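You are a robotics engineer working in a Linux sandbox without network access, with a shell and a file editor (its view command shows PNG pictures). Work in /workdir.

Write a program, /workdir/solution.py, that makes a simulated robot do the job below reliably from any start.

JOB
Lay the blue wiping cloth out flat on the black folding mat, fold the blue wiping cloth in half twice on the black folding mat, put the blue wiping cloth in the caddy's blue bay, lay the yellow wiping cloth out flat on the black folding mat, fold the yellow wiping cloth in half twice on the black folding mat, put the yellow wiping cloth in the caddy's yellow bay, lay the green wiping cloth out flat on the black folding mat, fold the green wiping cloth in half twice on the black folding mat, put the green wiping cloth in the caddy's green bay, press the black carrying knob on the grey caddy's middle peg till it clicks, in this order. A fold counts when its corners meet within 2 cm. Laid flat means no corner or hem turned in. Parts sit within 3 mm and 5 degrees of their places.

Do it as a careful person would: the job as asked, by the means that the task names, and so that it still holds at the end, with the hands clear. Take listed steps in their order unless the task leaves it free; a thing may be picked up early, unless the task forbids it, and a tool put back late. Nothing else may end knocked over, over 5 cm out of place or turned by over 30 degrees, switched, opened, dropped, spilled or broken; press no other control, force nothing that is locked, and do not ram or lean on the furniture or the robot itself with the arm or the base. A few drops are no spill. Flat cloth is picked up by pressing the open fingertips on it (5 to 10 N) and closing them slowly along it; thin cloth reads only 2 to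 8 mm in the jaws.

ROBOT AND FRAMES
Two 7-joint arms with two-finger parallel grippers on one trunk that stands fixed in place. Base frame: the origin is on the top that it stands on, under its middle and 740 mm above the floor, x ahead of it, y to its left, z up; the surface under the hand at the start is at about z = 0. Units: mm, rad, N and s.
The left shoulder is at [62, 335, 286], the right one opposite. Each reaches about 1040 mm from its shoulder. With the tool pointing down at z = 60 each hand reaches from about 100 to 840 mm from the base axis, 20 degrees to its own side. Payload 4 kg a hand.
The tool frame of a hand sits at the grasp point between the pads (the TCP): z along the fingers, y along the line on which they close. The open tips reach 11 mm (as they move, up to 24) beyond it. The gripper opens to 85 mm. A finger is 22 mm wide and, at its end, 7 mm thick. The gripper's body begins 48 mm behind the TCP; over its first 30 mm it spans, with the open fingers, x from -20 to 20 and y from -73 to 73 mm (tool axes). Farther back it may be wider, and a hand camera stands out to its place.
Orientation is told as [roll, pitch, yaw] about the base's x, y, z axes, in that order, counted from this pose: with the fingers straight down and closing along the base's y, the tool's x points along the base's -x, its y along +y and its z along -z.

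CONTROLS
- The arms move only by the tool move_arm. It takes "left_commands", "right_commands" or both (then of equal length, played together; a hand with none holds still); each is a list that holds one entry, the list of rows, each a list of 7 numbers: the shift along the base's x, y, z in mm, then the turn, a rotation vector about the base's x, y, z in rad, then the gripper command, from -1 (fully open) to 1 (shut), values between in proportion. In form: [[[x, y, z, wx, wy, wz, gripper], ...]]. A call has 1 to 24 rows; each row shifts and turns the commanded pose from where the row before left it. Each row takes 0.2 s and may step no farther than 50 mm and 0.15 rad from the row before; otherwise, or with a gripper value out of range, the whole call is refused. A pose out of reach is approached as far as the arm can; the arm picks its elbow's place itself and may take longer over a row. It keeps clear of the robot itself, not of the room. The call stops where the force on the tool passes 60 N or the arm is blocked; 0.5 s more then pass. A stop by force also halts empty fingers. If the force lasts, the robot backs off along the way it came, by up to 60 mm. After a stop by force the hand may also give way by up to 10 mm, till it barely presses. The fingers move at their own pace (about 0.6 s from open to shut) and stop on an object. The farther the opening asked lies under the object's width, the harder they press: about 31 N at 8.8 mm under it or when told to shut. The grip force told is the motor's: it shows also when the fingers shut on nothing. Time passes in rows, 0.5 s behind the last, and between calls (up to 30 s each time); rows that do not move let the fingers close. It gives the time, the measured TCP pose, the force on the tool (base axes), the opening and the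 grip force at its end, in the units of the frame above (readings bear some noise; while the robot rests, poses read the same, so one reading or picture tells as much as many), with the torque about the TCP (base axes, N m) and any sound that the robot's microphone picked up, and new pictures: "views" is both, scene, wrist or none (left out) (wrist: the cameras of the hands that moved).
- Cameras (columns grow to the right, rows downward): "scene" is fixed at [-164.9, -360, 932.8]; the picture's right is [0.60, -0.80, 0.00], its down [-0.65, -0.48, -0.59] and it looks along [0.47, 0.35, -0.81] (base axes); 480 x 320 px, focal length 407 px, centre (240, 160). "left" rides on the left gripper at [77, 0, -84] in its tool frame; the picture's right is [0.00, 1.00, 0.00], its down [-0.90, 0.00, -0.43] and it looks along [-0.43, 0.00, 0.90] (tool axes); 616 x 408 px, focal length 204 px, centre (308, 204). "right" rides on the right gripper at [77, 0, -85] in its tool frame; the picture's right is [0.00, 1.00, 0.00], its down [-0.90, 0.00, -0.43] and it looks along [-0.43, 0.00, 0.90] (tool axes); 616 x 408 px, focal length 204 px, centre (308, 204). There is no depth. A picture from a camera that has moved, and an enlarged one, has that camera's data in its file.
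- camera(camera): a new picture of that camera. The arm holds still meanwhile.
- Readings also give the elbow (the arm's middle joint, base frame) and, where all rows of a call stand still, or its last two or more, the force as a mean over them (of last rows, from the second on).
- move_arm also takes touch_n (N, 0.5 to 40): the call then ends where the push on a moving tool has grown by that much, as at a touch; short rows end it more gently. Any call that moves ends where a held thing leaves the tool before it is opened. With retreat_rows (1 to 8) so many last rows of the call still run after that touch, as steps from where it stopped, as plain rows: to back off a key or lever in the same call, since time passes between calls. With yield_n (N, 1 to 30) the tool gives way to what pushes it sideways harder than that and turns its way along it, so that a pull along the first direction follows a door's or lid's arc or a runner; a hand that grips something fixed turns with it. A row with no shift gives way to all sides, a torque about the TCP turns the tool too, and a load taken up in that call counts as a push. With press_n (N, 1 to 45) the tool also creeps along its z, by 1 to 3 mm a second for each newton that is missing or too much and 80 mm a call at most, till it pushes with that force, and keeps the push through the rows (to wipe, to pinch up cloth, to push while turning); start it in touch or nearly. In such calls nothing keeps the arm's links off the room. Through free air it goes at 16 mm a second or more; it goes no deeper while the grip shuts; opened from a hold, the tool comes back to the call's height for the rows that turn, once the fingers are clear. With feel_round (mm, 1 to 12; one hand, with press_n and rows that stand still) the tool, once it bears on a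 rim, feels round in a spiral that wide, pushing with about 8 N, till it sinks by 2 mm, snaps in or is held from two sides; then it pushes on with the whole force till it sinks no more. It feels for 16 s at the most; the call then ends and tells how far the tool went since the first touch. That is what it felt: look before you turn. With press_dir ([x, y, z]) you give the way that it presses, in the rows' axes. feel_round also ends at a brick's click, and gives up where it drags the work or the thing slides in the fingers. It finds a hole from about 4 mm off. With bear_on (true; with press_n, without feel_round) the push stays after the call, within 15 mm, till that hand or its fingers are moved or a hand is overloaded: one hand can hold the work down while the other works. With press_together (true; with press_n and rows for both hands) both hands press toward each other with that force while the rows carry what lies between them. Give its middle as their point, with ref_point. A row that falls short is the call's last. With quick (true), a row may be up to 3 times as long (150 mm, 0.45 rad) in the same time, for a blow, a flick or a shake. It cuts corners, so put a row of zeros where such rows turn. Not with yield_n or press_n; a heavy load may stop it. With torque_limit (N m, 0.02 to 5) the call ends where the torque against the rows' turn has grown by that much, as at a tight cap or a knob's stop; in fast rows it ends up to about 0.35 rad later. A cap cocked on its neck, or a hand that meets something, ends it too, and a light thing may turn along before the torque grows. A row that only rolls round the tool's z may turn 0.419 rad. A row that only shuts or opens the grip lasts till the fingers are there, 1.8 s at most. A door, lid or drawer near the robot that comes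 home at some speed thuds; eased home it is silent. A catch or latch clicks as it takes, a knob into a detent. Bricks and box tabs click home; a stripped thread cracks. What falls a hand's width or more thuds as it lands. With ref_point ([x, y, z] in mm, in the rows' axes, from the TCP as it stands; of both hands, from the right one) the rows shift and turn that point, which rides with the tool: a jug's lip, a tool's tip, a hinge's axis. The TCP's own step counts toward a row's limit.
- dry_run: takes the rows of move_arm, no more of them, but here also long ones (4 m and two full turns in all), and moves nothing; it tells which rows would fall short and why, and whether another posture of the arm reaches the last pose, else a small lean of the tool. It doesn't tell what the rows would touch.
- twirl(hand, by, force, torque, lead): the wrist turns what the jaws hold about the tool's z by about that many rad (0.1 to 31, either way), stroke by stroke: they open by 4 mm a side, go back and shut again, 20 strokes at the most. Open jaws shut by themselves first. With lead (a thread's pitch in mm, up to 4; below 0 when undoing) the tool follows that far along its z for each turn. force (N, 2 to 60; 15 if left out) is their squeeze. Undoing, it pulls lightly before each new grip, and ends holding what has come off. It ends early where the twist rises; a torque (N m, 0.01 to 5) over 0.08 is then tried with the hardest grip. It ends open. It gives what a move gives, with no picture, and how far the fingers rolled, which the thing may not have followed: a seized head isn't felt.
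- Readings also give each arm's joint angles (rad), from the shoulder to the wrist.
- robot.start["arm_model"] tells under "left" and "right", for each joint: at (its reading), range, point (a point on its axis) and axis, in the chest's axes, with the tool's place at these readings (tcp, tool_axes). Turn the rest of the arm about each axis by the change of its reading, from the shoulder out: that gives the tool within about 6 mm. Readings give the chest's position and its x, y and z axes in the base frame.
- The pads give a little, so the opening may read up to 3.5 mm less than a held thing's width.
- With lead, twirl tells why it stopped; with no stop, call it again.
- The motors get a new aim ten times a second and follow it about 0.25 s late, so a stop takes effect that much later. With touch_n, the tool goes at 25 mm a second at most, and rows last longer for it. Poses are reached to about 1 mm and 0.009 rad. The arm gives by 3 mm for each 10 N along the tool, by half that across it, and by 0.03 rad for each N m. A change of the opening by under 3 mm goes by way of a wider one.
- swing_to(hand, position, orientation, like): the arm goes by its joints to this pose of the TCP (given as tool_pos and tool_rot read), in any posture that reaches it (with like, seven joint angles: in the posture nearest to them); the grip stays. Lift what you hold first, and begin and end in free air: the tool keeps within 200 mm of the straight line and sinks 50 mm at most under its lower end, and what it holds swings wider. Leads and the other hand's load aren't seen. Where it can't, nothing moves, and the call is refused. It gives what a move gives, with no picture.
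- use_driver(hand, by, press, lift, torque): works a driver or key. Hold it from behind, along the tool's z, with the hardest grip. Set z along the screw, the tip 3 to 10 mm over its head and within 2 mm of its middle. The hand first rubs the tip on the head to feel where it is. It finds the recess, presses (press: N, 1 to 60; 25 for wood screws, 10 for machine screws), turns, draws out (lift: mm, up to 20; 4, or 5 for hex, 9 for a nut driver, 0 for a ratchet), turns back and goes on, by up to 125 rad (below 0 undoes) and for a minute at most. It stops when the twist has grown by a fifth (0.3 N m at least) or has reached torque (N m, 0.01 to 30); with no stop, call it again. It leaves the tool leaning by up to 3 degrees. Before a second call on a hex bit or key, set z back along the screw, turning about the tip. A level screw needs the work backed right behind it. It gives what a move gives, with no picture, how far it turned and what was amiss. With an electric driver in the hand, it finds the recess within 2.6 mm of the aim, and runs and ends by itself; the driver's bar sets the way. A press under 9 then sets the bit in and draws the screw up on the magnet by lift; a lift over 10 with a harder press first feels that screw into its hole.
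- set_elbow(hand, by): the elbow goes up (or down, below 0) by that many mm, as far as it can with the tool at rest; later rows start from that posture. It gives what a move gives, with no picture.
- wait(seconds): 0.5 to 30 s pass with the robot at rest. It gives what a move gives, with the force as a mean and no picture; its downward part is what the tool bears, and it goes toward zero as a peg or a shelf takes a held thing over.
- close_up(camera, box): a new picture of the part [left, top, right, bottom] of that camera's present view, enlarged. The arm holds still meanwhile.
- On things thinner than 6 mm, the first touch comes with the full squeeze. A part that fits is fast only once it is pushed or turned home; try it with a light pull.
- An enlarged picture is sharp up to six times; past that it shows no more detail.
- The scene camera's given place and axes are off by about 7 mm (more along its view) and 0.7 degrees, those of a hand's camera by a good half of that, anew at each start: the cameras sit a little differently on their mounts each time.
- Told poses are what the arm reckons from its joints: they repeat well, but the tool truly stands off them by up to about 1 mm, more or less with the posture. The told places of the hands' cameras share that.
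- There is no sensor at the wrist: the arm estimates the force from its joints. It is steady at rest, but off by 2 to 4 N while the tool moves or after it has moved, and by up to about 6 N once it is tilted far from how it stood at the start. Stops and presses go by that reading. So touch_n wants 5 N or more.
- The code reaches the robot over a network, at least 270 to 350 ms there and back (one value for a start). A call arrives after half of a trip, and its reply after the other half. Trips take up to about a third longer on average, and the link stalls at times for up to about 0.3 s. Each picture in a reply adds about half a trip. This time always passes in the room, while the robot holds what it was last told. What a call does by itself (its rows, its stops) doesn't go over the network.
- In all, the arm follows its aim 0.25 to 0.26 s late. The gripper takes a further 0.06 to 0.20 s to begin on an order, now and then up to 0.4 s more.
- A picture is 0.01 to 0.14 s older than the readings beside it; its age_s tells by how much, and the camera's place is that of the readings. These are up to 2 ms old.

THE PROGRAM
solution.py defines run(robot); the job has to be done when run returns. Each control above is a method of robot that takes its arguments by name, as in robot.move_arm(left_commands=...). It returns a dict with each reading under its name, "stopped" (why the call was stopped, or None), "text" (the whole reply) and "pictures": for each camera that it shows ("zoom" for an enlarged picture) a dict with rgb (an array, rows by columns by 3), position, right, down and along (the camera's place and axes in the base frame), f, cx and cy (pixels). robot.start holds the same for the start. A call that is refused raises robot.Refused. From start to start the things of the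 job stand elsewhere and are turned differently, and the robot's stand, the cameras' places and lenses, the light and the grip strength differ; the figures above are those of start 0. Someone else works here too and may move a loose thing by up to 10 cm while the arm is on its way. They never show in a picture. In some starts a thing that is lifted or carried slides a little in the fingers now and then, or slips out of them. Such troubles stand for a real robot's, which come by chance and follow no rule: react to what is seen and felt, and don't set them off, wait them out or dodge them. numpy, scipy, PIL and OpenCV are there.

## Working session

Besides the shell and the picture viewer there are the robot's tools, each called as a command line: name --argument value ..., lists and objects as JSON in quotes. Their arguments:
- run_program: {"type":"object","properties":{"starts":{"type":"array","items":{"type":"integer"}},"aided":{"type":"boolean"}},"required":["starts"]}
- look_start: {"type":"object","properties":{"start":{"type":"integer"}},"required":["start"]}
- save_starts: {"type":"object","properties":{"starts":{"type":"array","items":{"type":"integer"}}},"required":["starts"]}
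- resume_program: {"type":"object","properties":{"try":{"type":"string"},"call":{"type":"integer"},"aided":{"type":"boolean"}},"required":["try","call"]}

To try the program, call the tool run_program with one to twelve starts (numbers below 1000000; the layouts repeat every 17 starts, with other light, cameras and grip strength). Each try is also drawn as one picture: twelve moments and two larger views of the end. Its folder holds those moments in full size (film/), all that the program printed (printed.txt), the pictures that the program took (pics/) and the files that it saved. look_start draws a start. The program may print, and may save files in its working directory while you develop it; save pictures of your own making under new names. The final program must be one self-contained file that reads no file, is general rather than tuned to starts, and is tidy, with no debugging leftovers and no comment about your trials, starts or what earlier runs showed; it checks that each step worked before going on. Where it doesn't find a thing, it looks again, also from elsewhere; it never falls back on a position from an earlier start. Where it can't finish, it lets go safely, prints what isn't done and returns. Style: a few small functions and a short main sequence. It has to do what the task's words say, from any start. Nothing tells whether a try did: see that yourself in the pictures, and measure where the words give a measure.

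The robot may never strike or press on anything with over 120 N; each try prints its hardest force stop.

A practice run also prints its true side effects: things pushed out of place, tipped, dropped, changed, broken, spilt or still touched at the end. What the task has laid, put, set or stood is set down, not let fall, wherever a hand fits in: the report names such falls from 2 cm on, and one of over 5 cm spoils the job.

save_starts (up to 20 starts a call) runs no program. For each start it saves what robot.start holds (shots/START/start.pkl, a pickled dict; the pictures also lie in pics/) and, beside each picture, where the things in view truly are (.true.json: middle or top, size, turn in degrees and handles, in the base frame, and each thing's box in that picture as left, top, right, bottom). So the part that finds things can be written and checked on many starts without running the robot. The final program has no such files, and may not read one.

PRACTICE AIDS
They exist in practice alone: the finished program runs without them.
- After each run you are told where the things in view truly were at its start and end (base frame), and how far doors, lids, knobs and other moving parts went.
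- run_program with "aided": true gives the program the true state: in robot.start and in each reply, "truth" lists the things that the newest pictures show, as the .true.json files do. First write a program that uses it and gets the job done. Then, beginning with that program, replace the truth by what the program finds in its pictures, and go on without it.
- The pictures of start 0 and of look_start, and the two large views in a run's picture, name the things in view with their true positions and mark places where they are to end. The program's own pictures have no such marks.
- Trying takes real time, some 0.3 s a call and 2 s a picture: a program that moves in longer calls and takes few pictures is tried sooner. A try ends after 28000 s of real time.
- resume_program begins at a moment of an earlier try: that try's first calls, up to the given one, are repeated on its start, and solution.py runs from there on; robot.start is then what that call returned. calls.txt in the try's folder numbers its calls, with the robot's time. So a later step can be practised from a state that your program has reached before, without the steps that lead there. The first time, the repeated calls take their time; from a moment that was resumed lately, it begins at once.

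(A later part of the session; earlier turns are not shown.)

run_program --starts '[6,8,14,23,28,31,38,42,44,46]' --aided true

```text
start 6: the program ran to its end; ended at 572 s after 217 calls; force stops 0; side effects: none; picture: runs/096_start6/film.png
truly, at the start (base frame, mm): blue wiping cloth middle [374.0, -57.0, 20.0], its own corners [[415.0, 31.0, 3.0], [406.0, -72.0, 3.0], [375.0, -175.0, 3.0], [318.0, -11.0, 22.0]], 32% lying open; black folding mat top [360.0, -95.0, 2.0], turned -90.0 degrees; caddy's blue bay top [278.0, 165.0, 4.0], turned -90.0 degrees; yellow wiping cloth middle [275.0, -389.0, 15.0], its own corners [[225.0, -398.0, 25.0], [237.0, -458.0, 1.0], [407.0, -368.0, 4.0], [226.0, -275.0, 5.0]], 43% lying open; caddy's yellow bay top [278.0, 330.0, 4.0], turned -90.0 degrees; green wiping cloth middle [492.0, -421.0, 14.0], its own corners [[391.0, -338.0, 1.0], [535.0, -395.0, 1.0], [592.0, -435.0, 1.0], [520.0, -530.0, 7.0]], 40% lying open; caddy's green bay top [443.0, 165.0, 4.0], turned -90.0 degrees; black carrying knob middle [474.0, 357.0, 29.0], turned -14.0 degrees; grey caddy middle [360.0, 248.0, 27.0], turned -90.0 degrees; glove box middle [670.0, 140.0, 30.0], turned -93.0 degrees; hand paste tin middle [670.0, -260.0, 30.0], turned -90.0 degrees; hairnet box middle [670.0, -460.0, 35.0], turned -87.0 degrees; swab box middle [670.0, -70.0, 23.0], turned -91.0 degrees
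truly, at the end (base frame, mm): blue wiping cloth middle [272.0, 338.0, 16.0], its own corners [[212.0, 270.0, 5.0], [216.0, 275.0, 6.0], [219.0, 270.0, 6.0], [252.0, 411.0, 36.0]], 25% lying open; black folding mat top [360.0, -95.0, 2.0], turned -90.0 degrees; caddy's blue bay top [278.0, 165.0, 4.0], turned -90.0 degrees; yellow wiping cloth middle [275.0, -389.0, 15.0], its own corners [[225.0, -398.0, 25.0], [237.0, -458.0, 1.0], [407.0, -368.0, 4.0], [226.0, -275.0, 5.0]], 43% lying open; caddy's yellow bay top [278.0, 330.0, 4.0], turned -90.0 degrees; green wiping cloth middle [492.0, -421.0, 14.0], its own corners [[391.0, -338.0, 1.0], [535.0, -395.0, 1.0], [592.0, -435.0, 1.0], [520.0, -530.0, 7.0]], 40% lying open; caddy's green bay top [443.0, 165.0, 4.0], turned -90.0 degrees; black carrying knob middle [474.0, 357.0, 29.0], turned -14.0 degrees; grey caddy middle [360.0, 248.0, 27.0], turned -90.0 degrees; swab box middle [670.0, -70.0, 23.0], turned -91.0 degrees
Stopped: the blue cloth was not found. Not done: folding and stowing the blue cloth, folding and stowing the yellow cloth, folding and stowing the green cloth, pressing the knob on.

start 8: the program ran to its end; ended at 639 s after 244 calls; force stops 0; side effects: none; picture: runs/096_start8/film.png
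truly, at the start (base frame, mm): blue wiping cloth middle [361.0, -55.0, 16.0], its own corners [[411.0, 36.0, 3.0], [421.0, -78.0, 3.0], [356.0, -182.0, 3.0], [312.0, -21.0, 3.0]], 44% lying open; black folding mat top [360.0, -95.0, 2.0], turned -90.0 degrees; caddy's blue bay top [278.0, 165.0, 4.0], turned -90.0 degrees; yellow wiping cloth middle [262.0, -342.0, 20.0], its own corners [[208.0, -341.0, 13.0], [224.0, -433.0, 9.0], [354.0, -282.0, 1.0], [231.0, -246.0, 1.0]], 35% lying open; green wiping cloth middle [489.0, -428.0, 15.0], its own corners [[395.0, -331.0, 2.0], [531.0, -386.0, 1.0], [581.0, -450.0, 1.0], [477.0, -552.0, 5.0]], 41% lying open; caddy's green bay top [443.0, 165.0, 4.0], turned -90.0 degrees; black carrying knob middle [510.0, 385.0, 29.0], turned -56.0 degrees; glove box middle [670.0, 140.0, 30.0], turned -93.0 degrees; hand paste tin middle [670.0, -260.0, 30.0], turned -90.0 degrees; swab box middle [670.0, -70.0, 23.0], turned -91.0 degrees; hairnet box middle [670.0, -460.0, 35.0], turned -87.0 degrees; grey caddy middle [360.0, 248.0, 27.0], turned -90.0 degrees
truly, at the end (base frame, mm): blue wiping cloth middle [295.0, -75.0, 5.0], its own corners [[270.0, -150.0, 16.0], [261.0, -148.0, 8.0], [259.0, -150.0, 7.0], [261.0, -145.0, 5.0]], 28% lying open; black folding mat top [360.0, -95.0, 2.0], turned -90.0 degrees; caddy's blue bay top [278.0, 165.0, 4.0], turned -90.0 degrees; yellow wiping cloth middle [262.0, -342.0, 20.0], its own corners [[208.0, -341.0, 13.0], [223.0, -433.0, 9.0], [354.0, -282.0, 1.0], [231.0, -246.0, 1.0]], 35% lying open; caddy's yellow bay top [278.0, 330.0, 4.0], turned -90.0 degrees; green wiping cloth middle [489.0, -428.0, 15.0], its own corners [[395.0, -331.0, 2.0], [531.0, -386.0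, 1.0], [581.0, -450.0, 1.0], [477.0, -552.0, 5.0]], 41% lying open; caddy's green bay top [443.0, 165.0, 4.0], turned -90.0 degrees; black carrying knob middle [510.0, 385.0, 29.0], turned -56.0 degrees; grey caddy middle [360.0, 248.0, 27.0], turned -90.0 degrees; glove box middle [670.0, 140.0, 30.0], turned -93.0 degrees; swab box middle [670.0, -70.0, 23.0], turned -91.0 degrees

start 14: the program ran to its end; ended at 546 s after 210 calls; force stops 0; side effects: none; picture: runs/096_start14/film.png
truly, at the start (base frame, mm): blue wiping cloth middle [319.0, -78.0, 17.0], its own corners [[386.0, 1.0, 3.0], [354.0, -95.0, 3.0], [305.0, -214.0, 31.0], [276.0, -33.0, 3.0]], 40% lying open; black folding mat top [310.0, -95.0, 2.0], turned -90.0 degrees; yellow wiping cloth middle [195.0, -398.0, 15.0], its own corners [[142.0, -400.0, 20.0], [166.0, -466.0, 1.0], [321.0, -356.0, 1.0], [161.0, -288.0, 2.0]], 39% lying open; green wiping cloth middle [449.0, -397.0, 16.0], its own corners [[330.0, -329.0, 1.0], [484.0, -328.0, 1.0], [545.0, -393.0, 1.0], [457.0, -519.0, 7.0]], 41% lying open; caddy's green bay top [393.0, 165.0, 4.0], turned -90.0 degrees; black carrying knob middle [490.0, 304.0, 26.0], turned -108.0 degrees; hairnet box middle [620.0, -460.0, 35.0], turned -87.0 degrees; glove box middle [620.0, 140.0, 30.0], turned -93.0 degrees; hand paste tin middle [620.0, -260.0, 30.0], turned -90.0 degrees; grey caddy middle [310.0, 248.0, 27.0], turned -90.0 degrees; swab box middle [620.0, -70.0, 23.0], turned -91.0 degrees
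truly, at the end (base frame, mm): blue wiping cloth middle [224.0, 326.0, 13.0], its own corners [[190.0, 263.0, 14.0], [172.0, 273.0, 12.0], [171.0, 270.0, 6.0], [172.0, 273.0, 5.0]], 20% lying open; black folding mat top [310.0, -95.0, 2.0], turned -90.0 degrees; caddy's blue bay top [228.0, 165.0, 4.0], turned -90.0 degrees; yellow wiping cloth middle [195.0, -398.0, 15.0], its own corners [[142.0, -400.0, 20.0], [166.0, -466.0, 1.0], [321.0, -356.0, 1.0], [161.0, -288.0, 2.0]], 39% lying open; caddy's yellow bay top [228.0, 330.0, 4.0], turned -90.0 degrees; green wiping cloth middle [449.0, -397.0, 16.0], its own corners [[330.0, -329.0, 1.0], [484.0, -328.0, 1.0], [545.0, -393.0, 1.0], [457.0, -519.0, 7.0]], 41% lying open; caddy's green bay top [393.0, 165.0, 4.0], turned -90.0 degrees; black carrying knob middle [490.0, 304.0, 26.0], turned -108.0 degrees; grey caddy middle [310.0, 248.0, 27.0], turned -90.0 degrees; swab box middle [620.0, -70.0, 23.0], turned -91.0 degrees
Stopped: the blue cloth was not found. Not done: folding and stowing the blue cloth, folding and stowing the yellow cloth, folding and stowing the green cloth, pressing the knob on.

start 23: the program ran to its end; ended at 423 s after 151 calls; force stops 0; side effects: none; picture: runs/096_start23/film.png
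truly, at the start (base frame, mm): blue wiping cloth middle [374.0, -57.0, 20.0], its own corners [[415.0, 31.0, 3.0], [406.0, -72.0, 3.0], [375.0, -175.0, 3.0], [318.0, -11.0, 22.0]], 32% lying open; black folding mat top [360.0, -95.0, 2.0], turned -90.0 degrees; caddy's blue bay top [278.0, 165.0, 4.0], turned -90.0 degrees; yellow wiping cloth middle [275.0, -389.0, 15.0], its own corners [[225.0, -398.0, 25.0], [237.0, -458.0, 1.0], [407.0, -368.0, 4.0], [226.0, -275.0, 5.0]], 43% lying open; caddy's yellow bay top [278.0, 330.0, 4.0], turned -90.0 degrees; green wiping cloth middle [492.0, -421.0, 14.0], its own corners [[391.0, -338.0, 1.0], [535.0, -395.0, 1.0], [592.0, -435.0, 1.0], [520.0, -530.0, 7.0]], 40% lying open; caddy's green bay top [443.0, 165.0, 4.0], turned -90.0 degrees; black carrying knob middle [474.0, 357.0, 29.0], turned -14.0 degrees; grey caddy middle [360.0, 248.0, 27.0], turned -90.0 degrees; glove box middle [670.0, 140.0, 30.0], turned -93.0 degrees; swab box middle [670.0, -70.0, 23.0], turned -91.0 degrees; hand paste tin middle [670.0, -260.0, 30.0], turned -90.0 degrees; hairnet box middle [670.0, -460.0, 35.0], turned -87.0 degrees
truly, at the end (base frame, mm): blue wiping cloth middle [291.0, -74.0, 5.0], its own corners [[248.0, -141.0, 3.0], [265.0, -146.0, 18.0], [256.0, -147.0, 9.0], [245.0, -145.0, 3.0]], 27% lying open; black folding mat top [360.0, -95.0, 2.0], turned -90.0 degrees; caddy's blue bay top [278.0, 165.0, 4.0], turned -90.0 degrees; yellow wiping cloth middle [275.0, -389.0, 15.0], its own corners [[225.0, -398.0, 25.0], [237.0, -458.0, 1.0], [407.0, -368.0, 4.0], [226.0, -275.0, 5.0]], 43% lying open; caddy's yellow bay top [278.0, 330.0, 4.0], turned -90.0 degrees; green wiping cloth middle [492.0, -421.0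, 14.0], its own corners [[391.0, -338.0, 1.0], [535.0, -395.0, 1.0], [592.0, -435.0, 1.0], [520.0, -530.0, 7.0]], 40% lying open; caddy's green bay top [443.0, 165.0, 4.0], turned -90.0 degrees; black carrying knob middle [474.0, 357.0, 29.0], turned -14.0 degrees; grey caddy middle [360.0, 248.0, 27.0], turned -90.0 degrees; swab box middle [670.0, -70.0, 23.0], turned -91.0 degrees; glove box middle [670.0, 140.0, 30.0], turned -93.0 degrees

start 28: the program ran to its end; ended at 517 s after 200 calls; force stops 0; side effects: none; picture: runs/096_start28/film.png
truly, at the start (base frame, mm): blue wiping cloth middle [344.0, -61.0, 17.0], its own corners [[392.0, 33.0, 3.0], [395.0, -99.0, 4.0], [367.0, -183.0, 7.0], [296.0, -14.0, 3.0]], 40% lying open; black folding mat top [360.0, -95.0, 2.0], turned -90.0 degrees; caddy's blue bay top [278.0, 165.0, 4.0], turned -90.0 degrees; yellow wiping cloth middle [272.0, -370.0, 14.0], its own corners [[187.0, -371.0, 1.0], [208.0, -444.0, 1.0], [371.0, -325.0, 1.0], [228.0, -249.0, 5.0]], 46% lying open; caddy's yellow bay top [278.0, 330.0, 4.0], turned -90.0 degrees; green wiping cloth middle [501.0, -436.0, 15.0], its own corners [[388.0, -363.0, 1.0], [531.0, -388.0, 1.0], [592.0, -434.0, 1.0], [510.0, -556.0, 7.0]], 39% lying open; caddy's green bay top [443.0, 165.0, 4.0], turned -90.0 degrees; black carrying knob middle [423.0, 280.0, 29.0], turned -14.0 degrees; glove box middle [670.0, 140.0, 30.0], turned -93.0 degrees; grey caddy middle [360.0, 248.0, 27.0], turned -90.0 degrees; swab box middle [670.0, -70.0, 23.0], turned -91.0 degrees; hand paste tin middle [670.0, -260.0, 30.0], turned -90.0 degrees; hairnet box middle [670.0, -460.0, 35.0], turned -87.0 degrees
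truly, at the end (base frame, mm): blue wiping cloth middle [299.0, 336.0, 14.0], its own corners [[237.0, 284.0, 11.0], [222.0, 301.0, 8.0], [245.0, 286.0, 5.0], [265.0, 298.0, 5.0]], 25% lying open; black folding mat top [360.0, -95.0, 2.0], turned -90.0 degrees; caddy's blue bay top [278.0, 165.0, 4.0], turned -90.0 degrees; yellow wiping cloth middle [272.0, -370.0, 14.0], its own corners [[187.0, -371.0, 1.0], [208.0, -444.0, 1.0], [371.0, -325.0, 1.0], [228.0, -249.0, 5.0]], 46% lying open; caddy's yellow bay top [278.0, 330.0, 4.0], turned -90.0 degrees; green wiping cloth middle [501.0, -436.0, 15.0], its own corners [[388.0, -363.0, 1.0], [531.0, -388.0, 1.0], [592.0, -434.0, 1.0], [510.0, -556.0, 7.0]], 39% lying open; caddy's green bay top [443.0, 165.0, 4.0], turned -90.0 degrees; black carrying knob middle [423.0, 280.0, 29.0], turned -14.0 degrees; grey caddy middle [360.0, 248.0, 27.0], turned -90.0 degrees; swab box middle [670.0, -70.0, 23.0], turned -91.0 degrees
Stopped: the blue cloth was not found. Not done: folding and stowing the blue cloth, folding and stowing the yellow cloth, folding and stowing the green cloth, pressing the knob on.

start 31: the program ran to its end; ended at 665 s after 250 calls; force stops 0; side effects: none; picture: runs/096_start31/film.png
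truly, at the start (base frame, mm): blue wiping cloth middle [319.0, -78.0, 17.0], its own corners [[386.0, 1.0, 3.0], [354.0, -95.0, 3.0], [305.0, -214.0, 31.0], [276.0, -33.0, 3.0]], 40% lying open; black folding mat top [310.0, -95.0, 2.0], turned -90.0 degrees; caddy's blue bay top [228.0, 165.0, 4.0], turned -90.0 degrees; yellow wiping cloth middle [195.0, -398.0, 15.0], its own corners [[142.0, -400.0, 20.0], [166.0, -466.0, 1.0], [321.0, -356.0, 1.0], [161.0, -288.0, 2.0]], 39% lying open; caddy's yellow bay top [228.0, 330.0, 4.0], turned -90.0 degrees; green wiping cloth middle [449.0, -397.0, 16.0], its own corners [[330.0, -329.0, 1.0], [484.0, -328.0, 1.0], [545.0, -393.0, 1.0], [457.0, -519.0, 7.0]], 41% lying open; caddy's green bay top [393.0, 165.0, 4.0], turned -90.0 degrees; black carrying knob middle [490.0, 304.0, 26.0], turned -108.0 degrees; swab box middle [620.0, -70.0, 23.0], turned -91.0 degrees; glove box middle [620.0, 140.0, 30.0], turned -93.0 degrees; hairnet box middle [620.0, -460.0, 35.0], turned -87.0 degrees; hand paste tin middle [620.0, -260.0, 30.0], turned -90.0 degrees; grey caddy middle [310.0, 248.0, 27.0], turned -90.0 degrees
truly, at the end (base frame, mm): blue wiping cloth middle [293.0, -75.0, 5.0], its own corners [[266.0, -150.0, 13.0], [256.0, -146.0, 10.0], [262.0, -150.0, 4.0], [257.0, -147.0, 3.0]], 27% lying open; black folding mat top [310.0, -95.0, 2.0], turned -90.0 degrees; caddy's blue bay top [228.0, 165.0, 4.0], turned -90.0 degrees; yellow wiping cloth middle [195.0, -398.0, 15.0], its own corners [[142.0, -400.0, 20.0], [166.0, -466.0, 1.0], [321.0, -356.0, 1.0], [161.0, -288.0, 2.0]], 39% lying open; caddy's yellow bay top [228.0, 330.0, 4.0], turned -90.0 degrees; green wiping cloth middle [449.0, -397.0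, 16.0], its own corners [[330.0, -329.0, 1.0], [484.0, -328.0, 1.0], [545.0, -393.0, 1.0], [457.0, -519.0, 7.0]], 41% lying open; caddy's green bay top [393.0, 165.0, 4.0], turned -90.0 degrees; black carrying knob middle [490.0, 304.0, 26.0], turned -108.0 degrees; grey caddy middle [310.0, 248.0, 27.0], turned -90.0 degrees; glove box middle [620.0, 140.0, 30.0], turned -93.0 degrees; swab box middle [620.0, -70.0, 23.0], turned -91.0 degrees

start 38: the program ran to its end; ended at 494 s after 176 calls; force stops 0; side effects: none; picture: runs/096_start38/film.png
truly, at the start (base frame, mm): blue wiping cloth middle [321.0, -76.0, 17.0], its own corners [[392.0, 8.0, 3.0], [364.0, -102.0, 3.0], [343.0, -204.0, 13.0], [273.0, -27.0, 3.0]], 40% lying open; black folding mat top [360.0, -95.0, 2.0], turned -90.0 degrees; caddy's blue bay top [278.0, 165.0, 4.0], turned -90.0 degrees; yellow wiping cloth middle [217.0, -337.0, 19.0], its own corners [[188.0, -364.0, 1.0], [214.0, -433.0, 18.0], [307.0, -278.0, 1.0], [160.0, -270.0, 3.0]], 32% lying open; caddy's yellow bay top [278.0, 330.0, 4.0], turned -90.0 degrees; green wiping cloth middle [513.0, -357.0, 15.0], its own corners [[385.0, -339.0, 1.0], [531.0, -296.0, 1.0], [593.0, -326.0, 1.0], [586.0, -456.0, 8.0]], 40% lying open; caddy's green bay top [443.0, 165.0, 4.0], turned -90.0 degrees; black carrying knob middle [472.0, 371.0, 29.0], turned -171.0 degrees; hand paste tin middle [670.0, -260.0, 30.0], turned -90.0 degrees; hairnet box middle [670.0, -460.0, 35.0], turned -87.0 degrees; grey caddy middle [360.0, 248.0, 27.0], turned -90.0 degrees; glove box middle [670.0, 140.0, 30.0], turned -93.0 degrees; swab box middle [670.0, -70.0, 23.0], turned -91.0 degrees
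truly, at the end (base frame, mm): blue wiping cloth middle [303.0, -73.0, 5.0], its own corners [[265.0, -149.0, 3.0], [288.0, -144.0, 8.0], [265.0, -149.0, 4.0], [270.0, -150.0, 3.0]], 27% lying open; black folding mat top [360.0, -95.0, 2.0], turned -90.0 degrees; caddy's blue bay top [278.0, 165.0, 4.0], turned -90.0 degrees; yellow wiping cloth middle [217.0, -337.0, 19.0], its own corners [[188.0, -364.0, 1.0], [214.0, -433.0, 18.0], [307.0, -278.0, 1.0], [160.0, -270.0, 3.0]], 32% lying open; caddy's yellow bay top [278.0, 330.0, 4.0], turned -90.0 degrees; green wiping cloth middle [513.0, -357.0, 15.0], its own corners [[385.0, -339.0, 1.0], [531.0, -296.0, 1.0], [593.0, -326.0, 1.0], [586.0, -456.0, 8.0]], 40% lying open; caddy's green bay top [443.0, 165.0, 4.0], turned -90.0 degrees; black carrying knob middle [472.0, 371.0, 29.0], turned -171.0 degrees; grey caddy middle [360.0, 248.0, 27.0], turned -90.0 degrees; glove box middle [670.0, 140.0, 30.0], turned -93.0 degrees

start 42: the program ran to its end; ended at 463 s after 174 calls; force stops 0; side effects: none; picture: runs/096_start42/film.png
truly, at the start (base frame, mm): blue wiping cloth middle [361.0, -55.0, 16.0], its own corners [[411.0, 36.0, 3.0], [421.0, -78.0, 3.0], [356.0, -182.0, 3.0], [312.0, -21.0, 3.0]], 44% lying open; black folding mat top [360.0, -95.0, 2.0], turned -90.0 degrees; caddy's blue bay top [278.0, 165.0, 4.0], turned -90.0 degrees; yellow wiping cloth middle [262.0, -342.0, 20.0], its own corners [[208.0, -341.0, 13.0], [224.0, -433.0, 9.0], [354.0, -282.0, 1.0], [231.0, -246.0, 1.0]], 35% lying open; caddy's yellow bay top [278.0, 330.0, 4.0], turned -90.0 degrees; green wiping cloth middle [489.0, -428.0, 15.0], its own corners [[395.0, -331.0, 2.0],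 [531.0, -386.0, 1.0], [581.0, -450.0, 1.0], [477.0, -552.0, 5.0]], 41% lying open; caddy's green bay top [443.0, 165.0, 4.0], turned -90.0 degrees; black carrying knob middle [510.0, 385.0, 29.0], turned -56.0 degrees; grey caddy middle [360.0, 248.0, 27.0], turned -90.0 degrees; hand paste tin middle [670.0, -260.0, 30.0], turned -90.0 degrees; hairnet box middle [670.0, -460.0, 35.0], turned -87.0 degrees; glove box middle [670.0, 140.0, 30.0], turned -93.0 degrees; swab box middle [670.0, -70.0, 23.0], turned -91.0 degrees
truly, at the end (base frame, mm): blue wiping cloth middle [299.0, -72.0, 5.0], its own corners [[283.0, -147.0, 20.0], [282.0, -149.0, 3.0], [253.0, -143.0, 3.0], [254.0, -135.0, 3.0]], 28% lying open; black folding mat top [360.0, -95.0, 2.0], turned -90.0 degrees; caddy's blue bay top [278.0, 165.0, 4.0], turned -90.0 degrees; yellow wiping cloth middle [261.0, -343.0, 19.0], its own corners [[208.0, -342.0, 12.0], [224.0, -434.0, 9.0], [354.0, -282.0, 1.0], [208.0, -243.0, 3.0]], 37% lying open; caddy's yellow bay top [278.0, 330.0, 4.0], turned -90.0 degrees; green wiping cloth middle [489.0, -428.0, 15.0], its own corners [[395.0, -331.0, 2.0], [531.0, -386.0, 1.0], [581.0, -450.0, 1.0], [477.0, -552.0, 5.0]], 41% lying open; caddy's green bay top [443.0, 165.0, 4.0], turned -90.0 degrees; black carrying knob middle [510.0, 385.0, 29.0], turned -56.0 degrees; grey caddy middle [360.0, 248.0, 27.0], turned -90.0 degrees; glove box middle [670.0, 140.0, 30.0], turned -93.0 degrees

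start 44: the program ran to its end; ended at 561 s after 200 calls; force stops 0; side effects: none; picture: runs/096_start44/film.png
truly, at the start (base frame, mm): blue wiping cloth middle [326.0, -63.0, 16.0], its own corners [[389.0, 8.0, 3.0], [378.0, -103.0, 3.0], [307.0, -188.0, 3.0], [291.0, -23.0, 5.0]], 41% lying open; black folding mat top [360.0, -95.0, 2.0], turned -90.0 degrees; caddy's blue bay top [278.0, 165.0, 4.0], turned -90.0 degrees; yellow wiping cloth middle [253.0, -357.0, 15.0], its own corners [[184.0, -376.0, 25.0], [223.0, -452.0, 1.0], [373.0, -290.0, 2.0], [204.0, -260.0, 1.0]], 42% lying open; caddy's yellow bay top [278.0, 330.0, 4.0], turned -90.0 degrees; green wiping cloth middle [505.0, -365.0, 17.0], its own corners [[393.0, -302.0, 1.0], [545.0, -318.0, 1.0], [592.0, -353.0, 1.0], [546.0, -483.0, 1.0]], 39% lying open; caddy's green bay top [443.0, 165.0, 4.0], turned -90.0 degrees; black carrying knob middle [480.0, 354.0, 29.0], turned 91.0 degrees; hairnet box middle [670.0, -460.0, 35.0], turned -87.0 degrees; grey caddy middle [360.0, 248.0, 27.0], turned -90.0 degrees; hand paste tin middle [670.0, -260.0, 30.0], turned -90.0 degrees; glove box middle [670.0, 140.0, 30.0], turned -93.0 degrees; swab box middle [670.0, -70.0, 23.0], turned -91.0 degrees
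truly, at the end (base frame, mm): blue wiping cloth middle [277.0, 326.0, 8.0], its own corners [[224.0, 267.0, 9.0], [212.0, 273.0, 5.0], [213.0, 275.0, 5.0], [219.0, 275.0, 5.0]], 27% lying open; black folding mat top [360.0, -95.0, 2.0], turned -90.0 degrees; caddy's blue bay top [278.0, 165.0, 4.0], turned -90.0 degrees; yellow wiping cloth middle [253.0, -357.0, 15.0], its own corners [[184.0, -376.0, 25.0], [223.0, -452.0, 1.0], [373.0, -290.0, 2.0], [204.0, -260.0, 1.0]], 42% lying open; caddy's yellow bay top [278.0, 330.0, 4.0], turned -90.0 degrees; green wiping cloth middle [505.0, -365.0, 17.0], its own corners [[393.0, -302.0, 1.0], [545.0, -318.0, 1.0], [592.0, -353.0, 1.0], [546.0, -483.0, 1.0]], 39% lying open; caddy's green bay top [443.0, 165.0, 4.0], turned -90.0 degrees; black carrying knob middle [480.0, 354.0, 29.0], turned 91.0 degrees; grey caddy middle [360.0, 248.0, 27.0], turned -90.0 degrees; hairnet box middle [670.0, -460.0, 35.0], turned -87.0 degrees; hand paste tin middle [670.0, -260.0, 30.0], turned -90.0 degrees

start 46: the program ran to its end; ended at 527 s after 189 calls; force stops 0; side effects: none; picture: runs/096_start46/film.png
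truly, at the start (base frame, mm): blue wiping cloth middle [322.0, -119.0, 16.0], its own corners [[384.0, -26.0, 3.0], [365.0, -140.0, 3.0], [355.0, -238.0, 11.0], [269.0, -97.0, 3.0]], 41% lying open; black folding mat top [360.0, -95.0, 2.0], turned -90.0 degrees; caddy's blue bay top [278.0, 165.0, 4.0], turned -90.0 degrees; yellow wiping cloth middle [283.0, -373.0, 12.0], its own corners [[241.0, -398.0, 8.0], [246.0, -473.0, 1.0], [379.0, -304.0, 1.0], [217.0, -260.0, 4.0]], 47% lying open; caddy's yellow bay top [278.0, 330.0, 4.0], turned -90.0 degrees; green wiping cloth middle [507.0, -407.0, 16.0], its own corners [[395.0, -330.0, 1.0], [545.0, -373.0, 1.0], [611.0, -416.0, 1.0], [503.0, -520.0, 6.0]], 39% lying open; caddy's green bay top [443.0, 165.0, 4.0], turned -90.0 degrees; black carrying knob middle [417.0, 306.0, 29.0], turned 75.0 degrees; glove box middle [670.0, 140.0, 30.0], turned -93.0 degrees; swab box middle [670.0, -70.0, 23.0], turned -91.0 degrees; hand paste tin middle [670.0, -260.0, 30.0], turned -90.0 degrees; grey caddy middle [360.0, 248.0, 27.0], turned -90.0 degrees; hairnet box middle [670.0, -460.0, 35.0], turned -87.0 degrees
truly, at the end (base frame, mm): blue wiping cloth middle [443.0, 165.0, 10.0], its own corners [[384.0, 107.0, 11.0], [386.0, 108.0, 5.0], [405.0, 92.0, 5.0], [382.0, 131.0, 17.0]], 26% lying open; black folding mat top [360.0, -95.0, 2.0], turned -90.0 degrees; caddy's blue bay top [278.0, 165.0, 4.0], turned -90.0 degrees; yellow wiping cloth middle [283.0, -373.0, 12.0], its own corners [[241.0, -398.0, 8.0], [246.0, -473.0, 1.0], [379.0, -304.0, 1.0], [217.0, -260.0, 4.0]], 47% lying open; caddy's yellow bay top [278.0, 330.0, 4.0], turned -90.0 degrees; green wiping cloth middle [507.0, -407.0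, 16.0], its own corners [[395.0, -330.0, 1.0], [545.0, -373.0, 1.0], [611.0, -416.0, 1.0], [503.0, -520.0, 6.0]], 39% lying open; caddy's green bay top [443.0, 165.0, 4.0], turned -90.0 degrees; black carrying knob middle [417.0, 306.0, 29.0], turned 75.0 degrees; grey caddy middle [360.0, 248.0, 27.0], turned -90.0 degrees; hairnet box middle [670.0, -460.0, 35.0], turned -87.0 degrees; glove box middle [670.0, 140.0, 30.0], turned -93.0 degrees; hand paste tin middle [670.0, -260.0, 30.0], turned -90.0 degrees; swab box middle [670.0, -70.0, 23.0], turned -91.0 degrees
```

```bash
cd /workdir; python3 dev/t10.py 096 | cut -c1-520; grep -h "RES [A-D]" runs/096*/log.txt | awk '{printf "%s %.1f s%s | ", $2,$3,$4}'
```

```text
14 #79 b f1=6 g2.0 c2.0 ov[2,2] niD g0.0 niA g0.0 niB g0.0 niD g9.6 yellow [129,132] 0.94 #164 f2=19(8,0) st[0,0] |  niB g2.0 c3.2 c=32 u=34 l=26 BAY 20/22 op0.20 z40 [96,137] 0.85 [-5,0] ! lie folded in its bay
23 #67 b f1=12 g1.9 c1.9 ov[1,1] niB g9.2 niB g10.0 niB g3.2 niB g3.5 blue [129,133] 0.94 #149 f2=25(14,-4) st[17,17] !e blue cloth is uneven
28 #67 b f1=6 g2.0 c2.0 ov[1,4] niA g0.0 niD g2.0 niD g0.0 niC g0.0 yellow [128,132] 0.93 #147 f2=18(8,-4) st[10,0] #154 f2=19(10,-3) st[11,0] |  niA g1.2 c2.4 c=32 u=149 l=42 BAY 43/43 op0.25 z49 [131,131] 0.85 [18,9] ! lie folded in its bay
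31 #69 b f1=7 g2.1 c2.1 ov[-4,0] niB g0.0 niA g0.0 niC g0.0 niC g0.0 blue [128,129] 0.95 #160 f2=14(1,0) st[0,0] #167 f2=14(2,0) st[9,0] |  niA g0.0 !s did not get the fold yellow #176 f2=14(1,0) st[0,0] #182 f2=14(2,0) st[8,0] |  niC g0.0 !s did not get the fold yellow #191 f2=14(2,0) st[0,0] #197 f2=14(2,0) st[7,0] |  niA g0.0 !s did not get the fold yellow #206 f2=14(1,0) st[0,0] #212 f2=14(2,0) st[8,0] |  niD g0.0 !s did not get the fold yellow #221 f2=14(1,0) st[0,0] #227 f2=14(2,0) st[0,0] |  niC g0.0 !s did 
38 #91 b f1=9 g2.1 c2.1 ov[3,6] niA g10.8 niD g3.2 niB g3.2 niB g3.2 yellow [128,127] 0.95 #174 f2=24(9,3) st[20,0] !e blue cloth is uneven
42 #102 b f1=13 g2.5 c2.0 ov[0,4] niB g1.7 niA g2.8 yellow [130,140] 0.89 #172 f2=36(29,-9) !e blue cloth is uneven
44 #88 b f1=18 g2.0 c2.4 ov[-5,3] niD g2.4 niD g3.2 niD g3.2 niA g2.4 yellow [127,134] 0.93 #177 f2=13(6,-8) st[4,0] |  niC g2.0 c3.2 c=31 u=28 l=14 BAY 13/14 op0.27 z18 [129,128] 0.91 [4,-1] st[9,0]
46 #84 b f1=9 g1.9 c1.9 ov[-3,8] niD g4.1 niB g4.1 niC g4.1 niB g4.3 green [129,135] 0.95 #166 f2=17(6,-10) st[8,0] |  niC g4.3 c3.5 c=28 u=30 l=47 BAY 45/47 op0.26 z24 [131,129] 0.88 [1,0] st[0,0]
6 #107 b f1=13 g1.6 c2.0 ov[-8,8] niC g3.6 niA g3.2 yellow [128,131] 0.95 #165 f2=9(0,-6) st[5,3] #171 f2=8(2,-6) st[6,4] |  niC g3.6 c2.4 c=50 u=169 l=150 BAY 146/150 op0.25 z50 [128,165] 0.74 [-6,26] ! lie folded in its bay
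8 #80 b f1=10 g2.0 c2.0 ov[1,3] niD g0.0 niC g0.0 niD g0.0 niD g0.0 green [129,132] 0.95 #166 f2=15(6,-2) st[11,0] #173 f2=15(6,-2) st[0,0] |  niD g0.0 !s did not get the fold yellow #182 f2=14(6,-2) st[0,0] |  niB g0.0 !s did not get the fold yellow #191 f2=15(4,-2) st[4,0] #197 f2=15(6,-1) st[0,0] |  niB g0.0 !s did not get the fold blue #206 f2=15(6,-2) st[0,0] #212 f2=15(6,-2) st[9,0] |  niD g0.0 !s did not get the fold yellow #221 f2=14(4,-2) st[9,0] |  niD g0.0 !s did not get the fold green #230 f2=14(5,-2) s
D 0.0 s9 | A 0.0 s9 | B 0.0 s10 | D 9.6 s10 | B 9.2 s18 | B 10.0 s20 | B 3.2 s23 | B 3.5 s25 | A 0.0 s15 | D 2.0 s15 | D 0.0 s20 | C 0.0 s18 | B 0.0 s18 | A 0.0 s18 | C 0.0 s17 | C 0.0 s14 | A 10.8 s14 | D 3.2 s18 | B 3.2 s23 | B 3.2 s24 | B 1.7 s26 | A 2.8 s33 | D 2.4 s12 | D 3.2 s10 | D 3.2 s10 | A 2.4 s12 | D 4.1 s16 | B 4.1 s16 | C 4.1 s16 | B 4.3 s16 | C 3.6 s9 | A 3.2 s9 | D 0.0 s23 | C 0.0 s17 | D 0.0 s15 | D 0.0 s15 | 
```

```bash
cd /workdir && python3 dev/t10.py 091 | sed 's/\[[0-9,.-]*\]//g; s/#[0-9]* //g' | cut -c1-150
```

```text
34 b f1=15 g2.4 c2.0  0.94 f2=23(8,1) |  g1.6 c2.4 c=21 u=29 l=20 BAY 17/20 op0.27 z24  0.94 
34 y f1=6 g2.0 c2.0  0.97 f2=10(0,-2) |  g0.0 g2.4 c2.4 c=14 u=20 l=10 BAY 8/10 op0.25 z27  0.92 
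34 g f1=6 g1.6 c2.0  0.96 f2=9(-5,-4) |  g1.6 c2.4 c=14 u=22 l=22 BAY 14/23 op0.23 z29  0.92  ! lie folded in its bay
34 g f1=7 g2.0 c2.0  0.96 f2=6(0,-2) |  g2.0 c2.4 c=8 u=16 l=20 BAY 17/20 op0.22 z38  0.88  ! lie folded in its bay
35 b f1=8 g2.0 c2.0  0.96 f2=17(-2,-6) |  g2.0 c2.3 c=18 u=40 l=20 BAY 14/19 op0.28 z19  0.95 
35 y f1=10 g2.0 c2.0  0.97 f2=16(0,-2) |  g0.0 g2.3 c2.0 c=26 u=83 l=84 BAY 85/85 op0.28 z36  0.80  ! lie folded in its bay
37 b f1=7 g1.9 c1.9  0.96 f2=15(-8,0) |  g1.9 c3.0 c=15 u=26 l=13 BAY 9/13 op0.27 z17  0.95 
37 y f1=7 g1.9 c2.2  0.97 f2=8(-3,4) |  g1.9 c3.0 c=8 u=14 l=7 BAY 6/7 op0.27 z16  0.96 
37 g f1=8 g1.9 c1.9  0.93 f2=18(-0,8) |  g2.2 c3.0 c=20 u=21 l=21 BAY 11/19 op0.25 z25  0.91 
38 b f1=8 g2.1 c2.1  0.96 f2=10(-0,-2) |  g0.0 g1.6 c2.3 c=18 u=33 l=22 BAY 22/22 op0.28 z28  0.90 
38 y f1=5 g2.1 c2.1  0.96 f2=10(4,1) |  g2.1 c2.3 c=11 u=22 l=15 BAY 13/15 op0.27 z21  0.92 
38 g f1=6 g2.1 c2.1  0.95 f2=12(0,-0) |  g0.0 g2.1 c2.3 c=13 u=48 l=18 BAY 10/16 op0.26 z17  0.93 
39 b f1=18 g2.0 c2.0  0.95 f2=12(5,4) |  g2.0 c2.8 c=11 u=44 l=59 BAY 59/59 op0.25 z28  0.90 
39 y f1=7 g2.0 c2.0  0.96 f2=9(-1,-4) |  g0.0 g0.0 g2.0 c2.4 c=13 u=19 l=11 !s now the measured one o2] u=153
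39 y f1=13 g2.4 c2.0  0.96 f2=13(5,-0) |  g2.0 c2.0 c=41 u=123 l=91 BAY 92/92 op0.26 z51  0.75  ! lie folded in its bay
39 y f1=13 g2.0 c2.0  0.96 f2=14(-2,-9) |  g1.6 c2.4 c=16 u=29 l=16 !s now the measured one o1.6 u=147
42 b f1=18 g2.0 c2.0  0.95 f2=15(-6,-9) |  g0.0 g2.0 c2.5 c=16 u=25 l=20 BAY 19/19 op0.28 z20  0.94 
42 y f1=13 g2.0 c2.0  0.94 f2=30(-8,-10) |  g2.0 c2.8 c=30 u=41 l=30 BAY 28/30 op0.25 z28  0.94 
42 g f1=5 g2.0 c2.0  0.96 f2=7(3,1) |  g0.0 g1.7 c2.5 c=27 u=33 l=53 BAY 58/58 op0.28 z25  0.91  ! lie folded in its bay
43 b f1=7 g2.0 c2.0  0.96 f2=9(-4,2) |  g2.0 c2.3 c=8 u=22 l=9 BAY 7/9 op0.27 z16  0.94 
43 y f1=16 g2.0 c2.0  0.99 f2=15(-6,-4) |  g1.6 c2.3 c=15 u=18 l=15 BAY 14/15 op0.27 z21  0.95 
43 g f1=9 g2.0 c2.0  0.96 f2=11(-7,0) |  g2.0 c2.3 c=14 u=35 l=33 BAY 32/33 op0.26 z18  0.95 
44 b f1=10 g2.0 c2.0  0.97 f2=8(-2,-1) |  g2.0 c2.4 c=13 u=40 l=10 BAY 7/9 op0.27 z15  0.97 
44 y f1=10 g2.0 c2.0  0.95 f2=15(2,-4) |  g2.0 c2.4 c=15 u=21 l=17 BAY 9/16 op0.27 z20  0.97 
44 g f1=12 g2.4 c2.0  0.97 f2=22(-4,-8) |  g2.0 c2.8 c=24 u=41 l=41 BAY 40/41 op0.27 z23  0.91  ! lie folded in its bay
46 b f1=5 g1.9 c1.9  0.96 f2=7(-1,4) |  g1.9 c2.4 c=8 u=12 l=6 BAY 6/6 op0.26 z20  0.97 
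46 y f1=9 g1.9 c1.9  0.96 f2=9(1,2) |  g2.4 c2.7 c=9 u=17 l=6 BAY 5/6 op0.26 z15  0.96 
46 g f1=7 g1.9 c1.9  0.97 f2=8(-2,0) |  g1.9 c2.4 c=12 u=32 l=48 BAY 47/47 op0.26 z25  0.95  ! lie folded in its bay
46 g f1=28 g1.9 c1.9  0.95 f2=27(-3,15) |  g2.4 c2.4 c=26 u=32 l=29 BAY 28/30 op0.25 z30  0.92  ! lie folded in its bay
48 b f1=12 g2.0 c2.0  0.96 f2=19(-4,-4) |  g2.5 c2.5 c=20 u=26 l=17 BAY 12/17 op0.26 z21  0.96 
48 y f1=6 g2.0 c2.0  0.96 f2=13(4,7) |  g2.0 c2.5 c=11 u=21 l=12 BAY 11/12 op0.26 z17  0.95 
48 g f1=6 g2.0 c2.5  0.95 f2=10(-0,1) |  g2.5 c2.8 c=12 u=37 l=44 BAY 37/44 op0.24 z33  0.91  ! lie folded in its bay
49 b f1=12 g2.2 c2.2  0.95 f2=27(-8,-11) |  g2.5 c3.2 c=27 u=35 l=32 BAY 32/32 op0.26 z22  0.94 
49 y f1=11 g2.2 c2.5  0.95 f2=17(3,1) |  g2.2 c2.5 c=21 u=28 l=21 BAY 20/21 op0.28 z25  0.94 
49 g f1=9 g2.2 c2.2  0.95 f2=9(2,8) |  g2.9 c2.5 c=8 u=9 l=6 BAY 4/6 op0.26 z15  0.95 
```

```bash
cd /workdir
grep -n -E "CALIB|NEAR|MAT" runs/096_start31/log.txt; grep -A12 "OVER" runs/096_start31/log.txt | cut -c1-150 | head -16
```

```text
11:   CALIB right [308.7, -95.6, 7.1, -2.3, 0.0]
14:   MAT [308,-96] [331,300]
17:   NEAR [1,2] [474,54]
33:   CALIB left [309.6, 248.1, -0.0, -2.4, -6.3]
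   OVER [-3.7,0.49]
   TRUTH blue end [[305,36,14],[308,43,14],[300,38,4],[304,41,3]] open 0.27 top 16 spread 9 c [353,-23,5] t 307
#102 [405] t=313.0 move_  r=[313,30,82] y-0.1 F[0,0,0] o=0.0/25.5 e[311,-207]
#103 [409] t=320.6 swing  r=[359,-29,174] y3.1 F[0,0,0] o=0.0/25.6 e[167,-193]
#104 [411] t=322.2 move_  r=[360,-30,114] y3.1 F[0,0,0] o=70.3/0.0 e[191,-168]
#105 [412] t=323.9 move_  r=[359,-29,24] y3.1 F[0,-1,0] o=70.3/0.1 e[236,-124]
#106 [431] t=330.1 move_  r=[317,-68,21] y-1.0 F[0,0,6] o=69.6/2.1 e[295,-206]
#107 [434] t=332.1 move_  r=[316,-70,131] y-1.0 F[0,-1,0] o=70.0/0.2 e[237,-277]
#108 [435] t=333.8 move_ p r=[338,-108,330] y-1.0 F[0,0,0] o=70.0/0.1 e[125,-333]
#109 [436] t=333.8 close p 
#110 [437] t=336.4 move_  r=[316,-71,114] y-2.2 F[0,0,1] o=70.0/0.1 e[168,-195]
#111 [438] t=338.1 move_  r=[317,-71,24] y-2.2 F[0,0,1] o=70.0/0.1 e[226,-144]
#112 [445] t=340.6 move_  r=[315,-70,21] y-2.0 F[0,0,5] o=70.3/1.9 e[233,-149]
```

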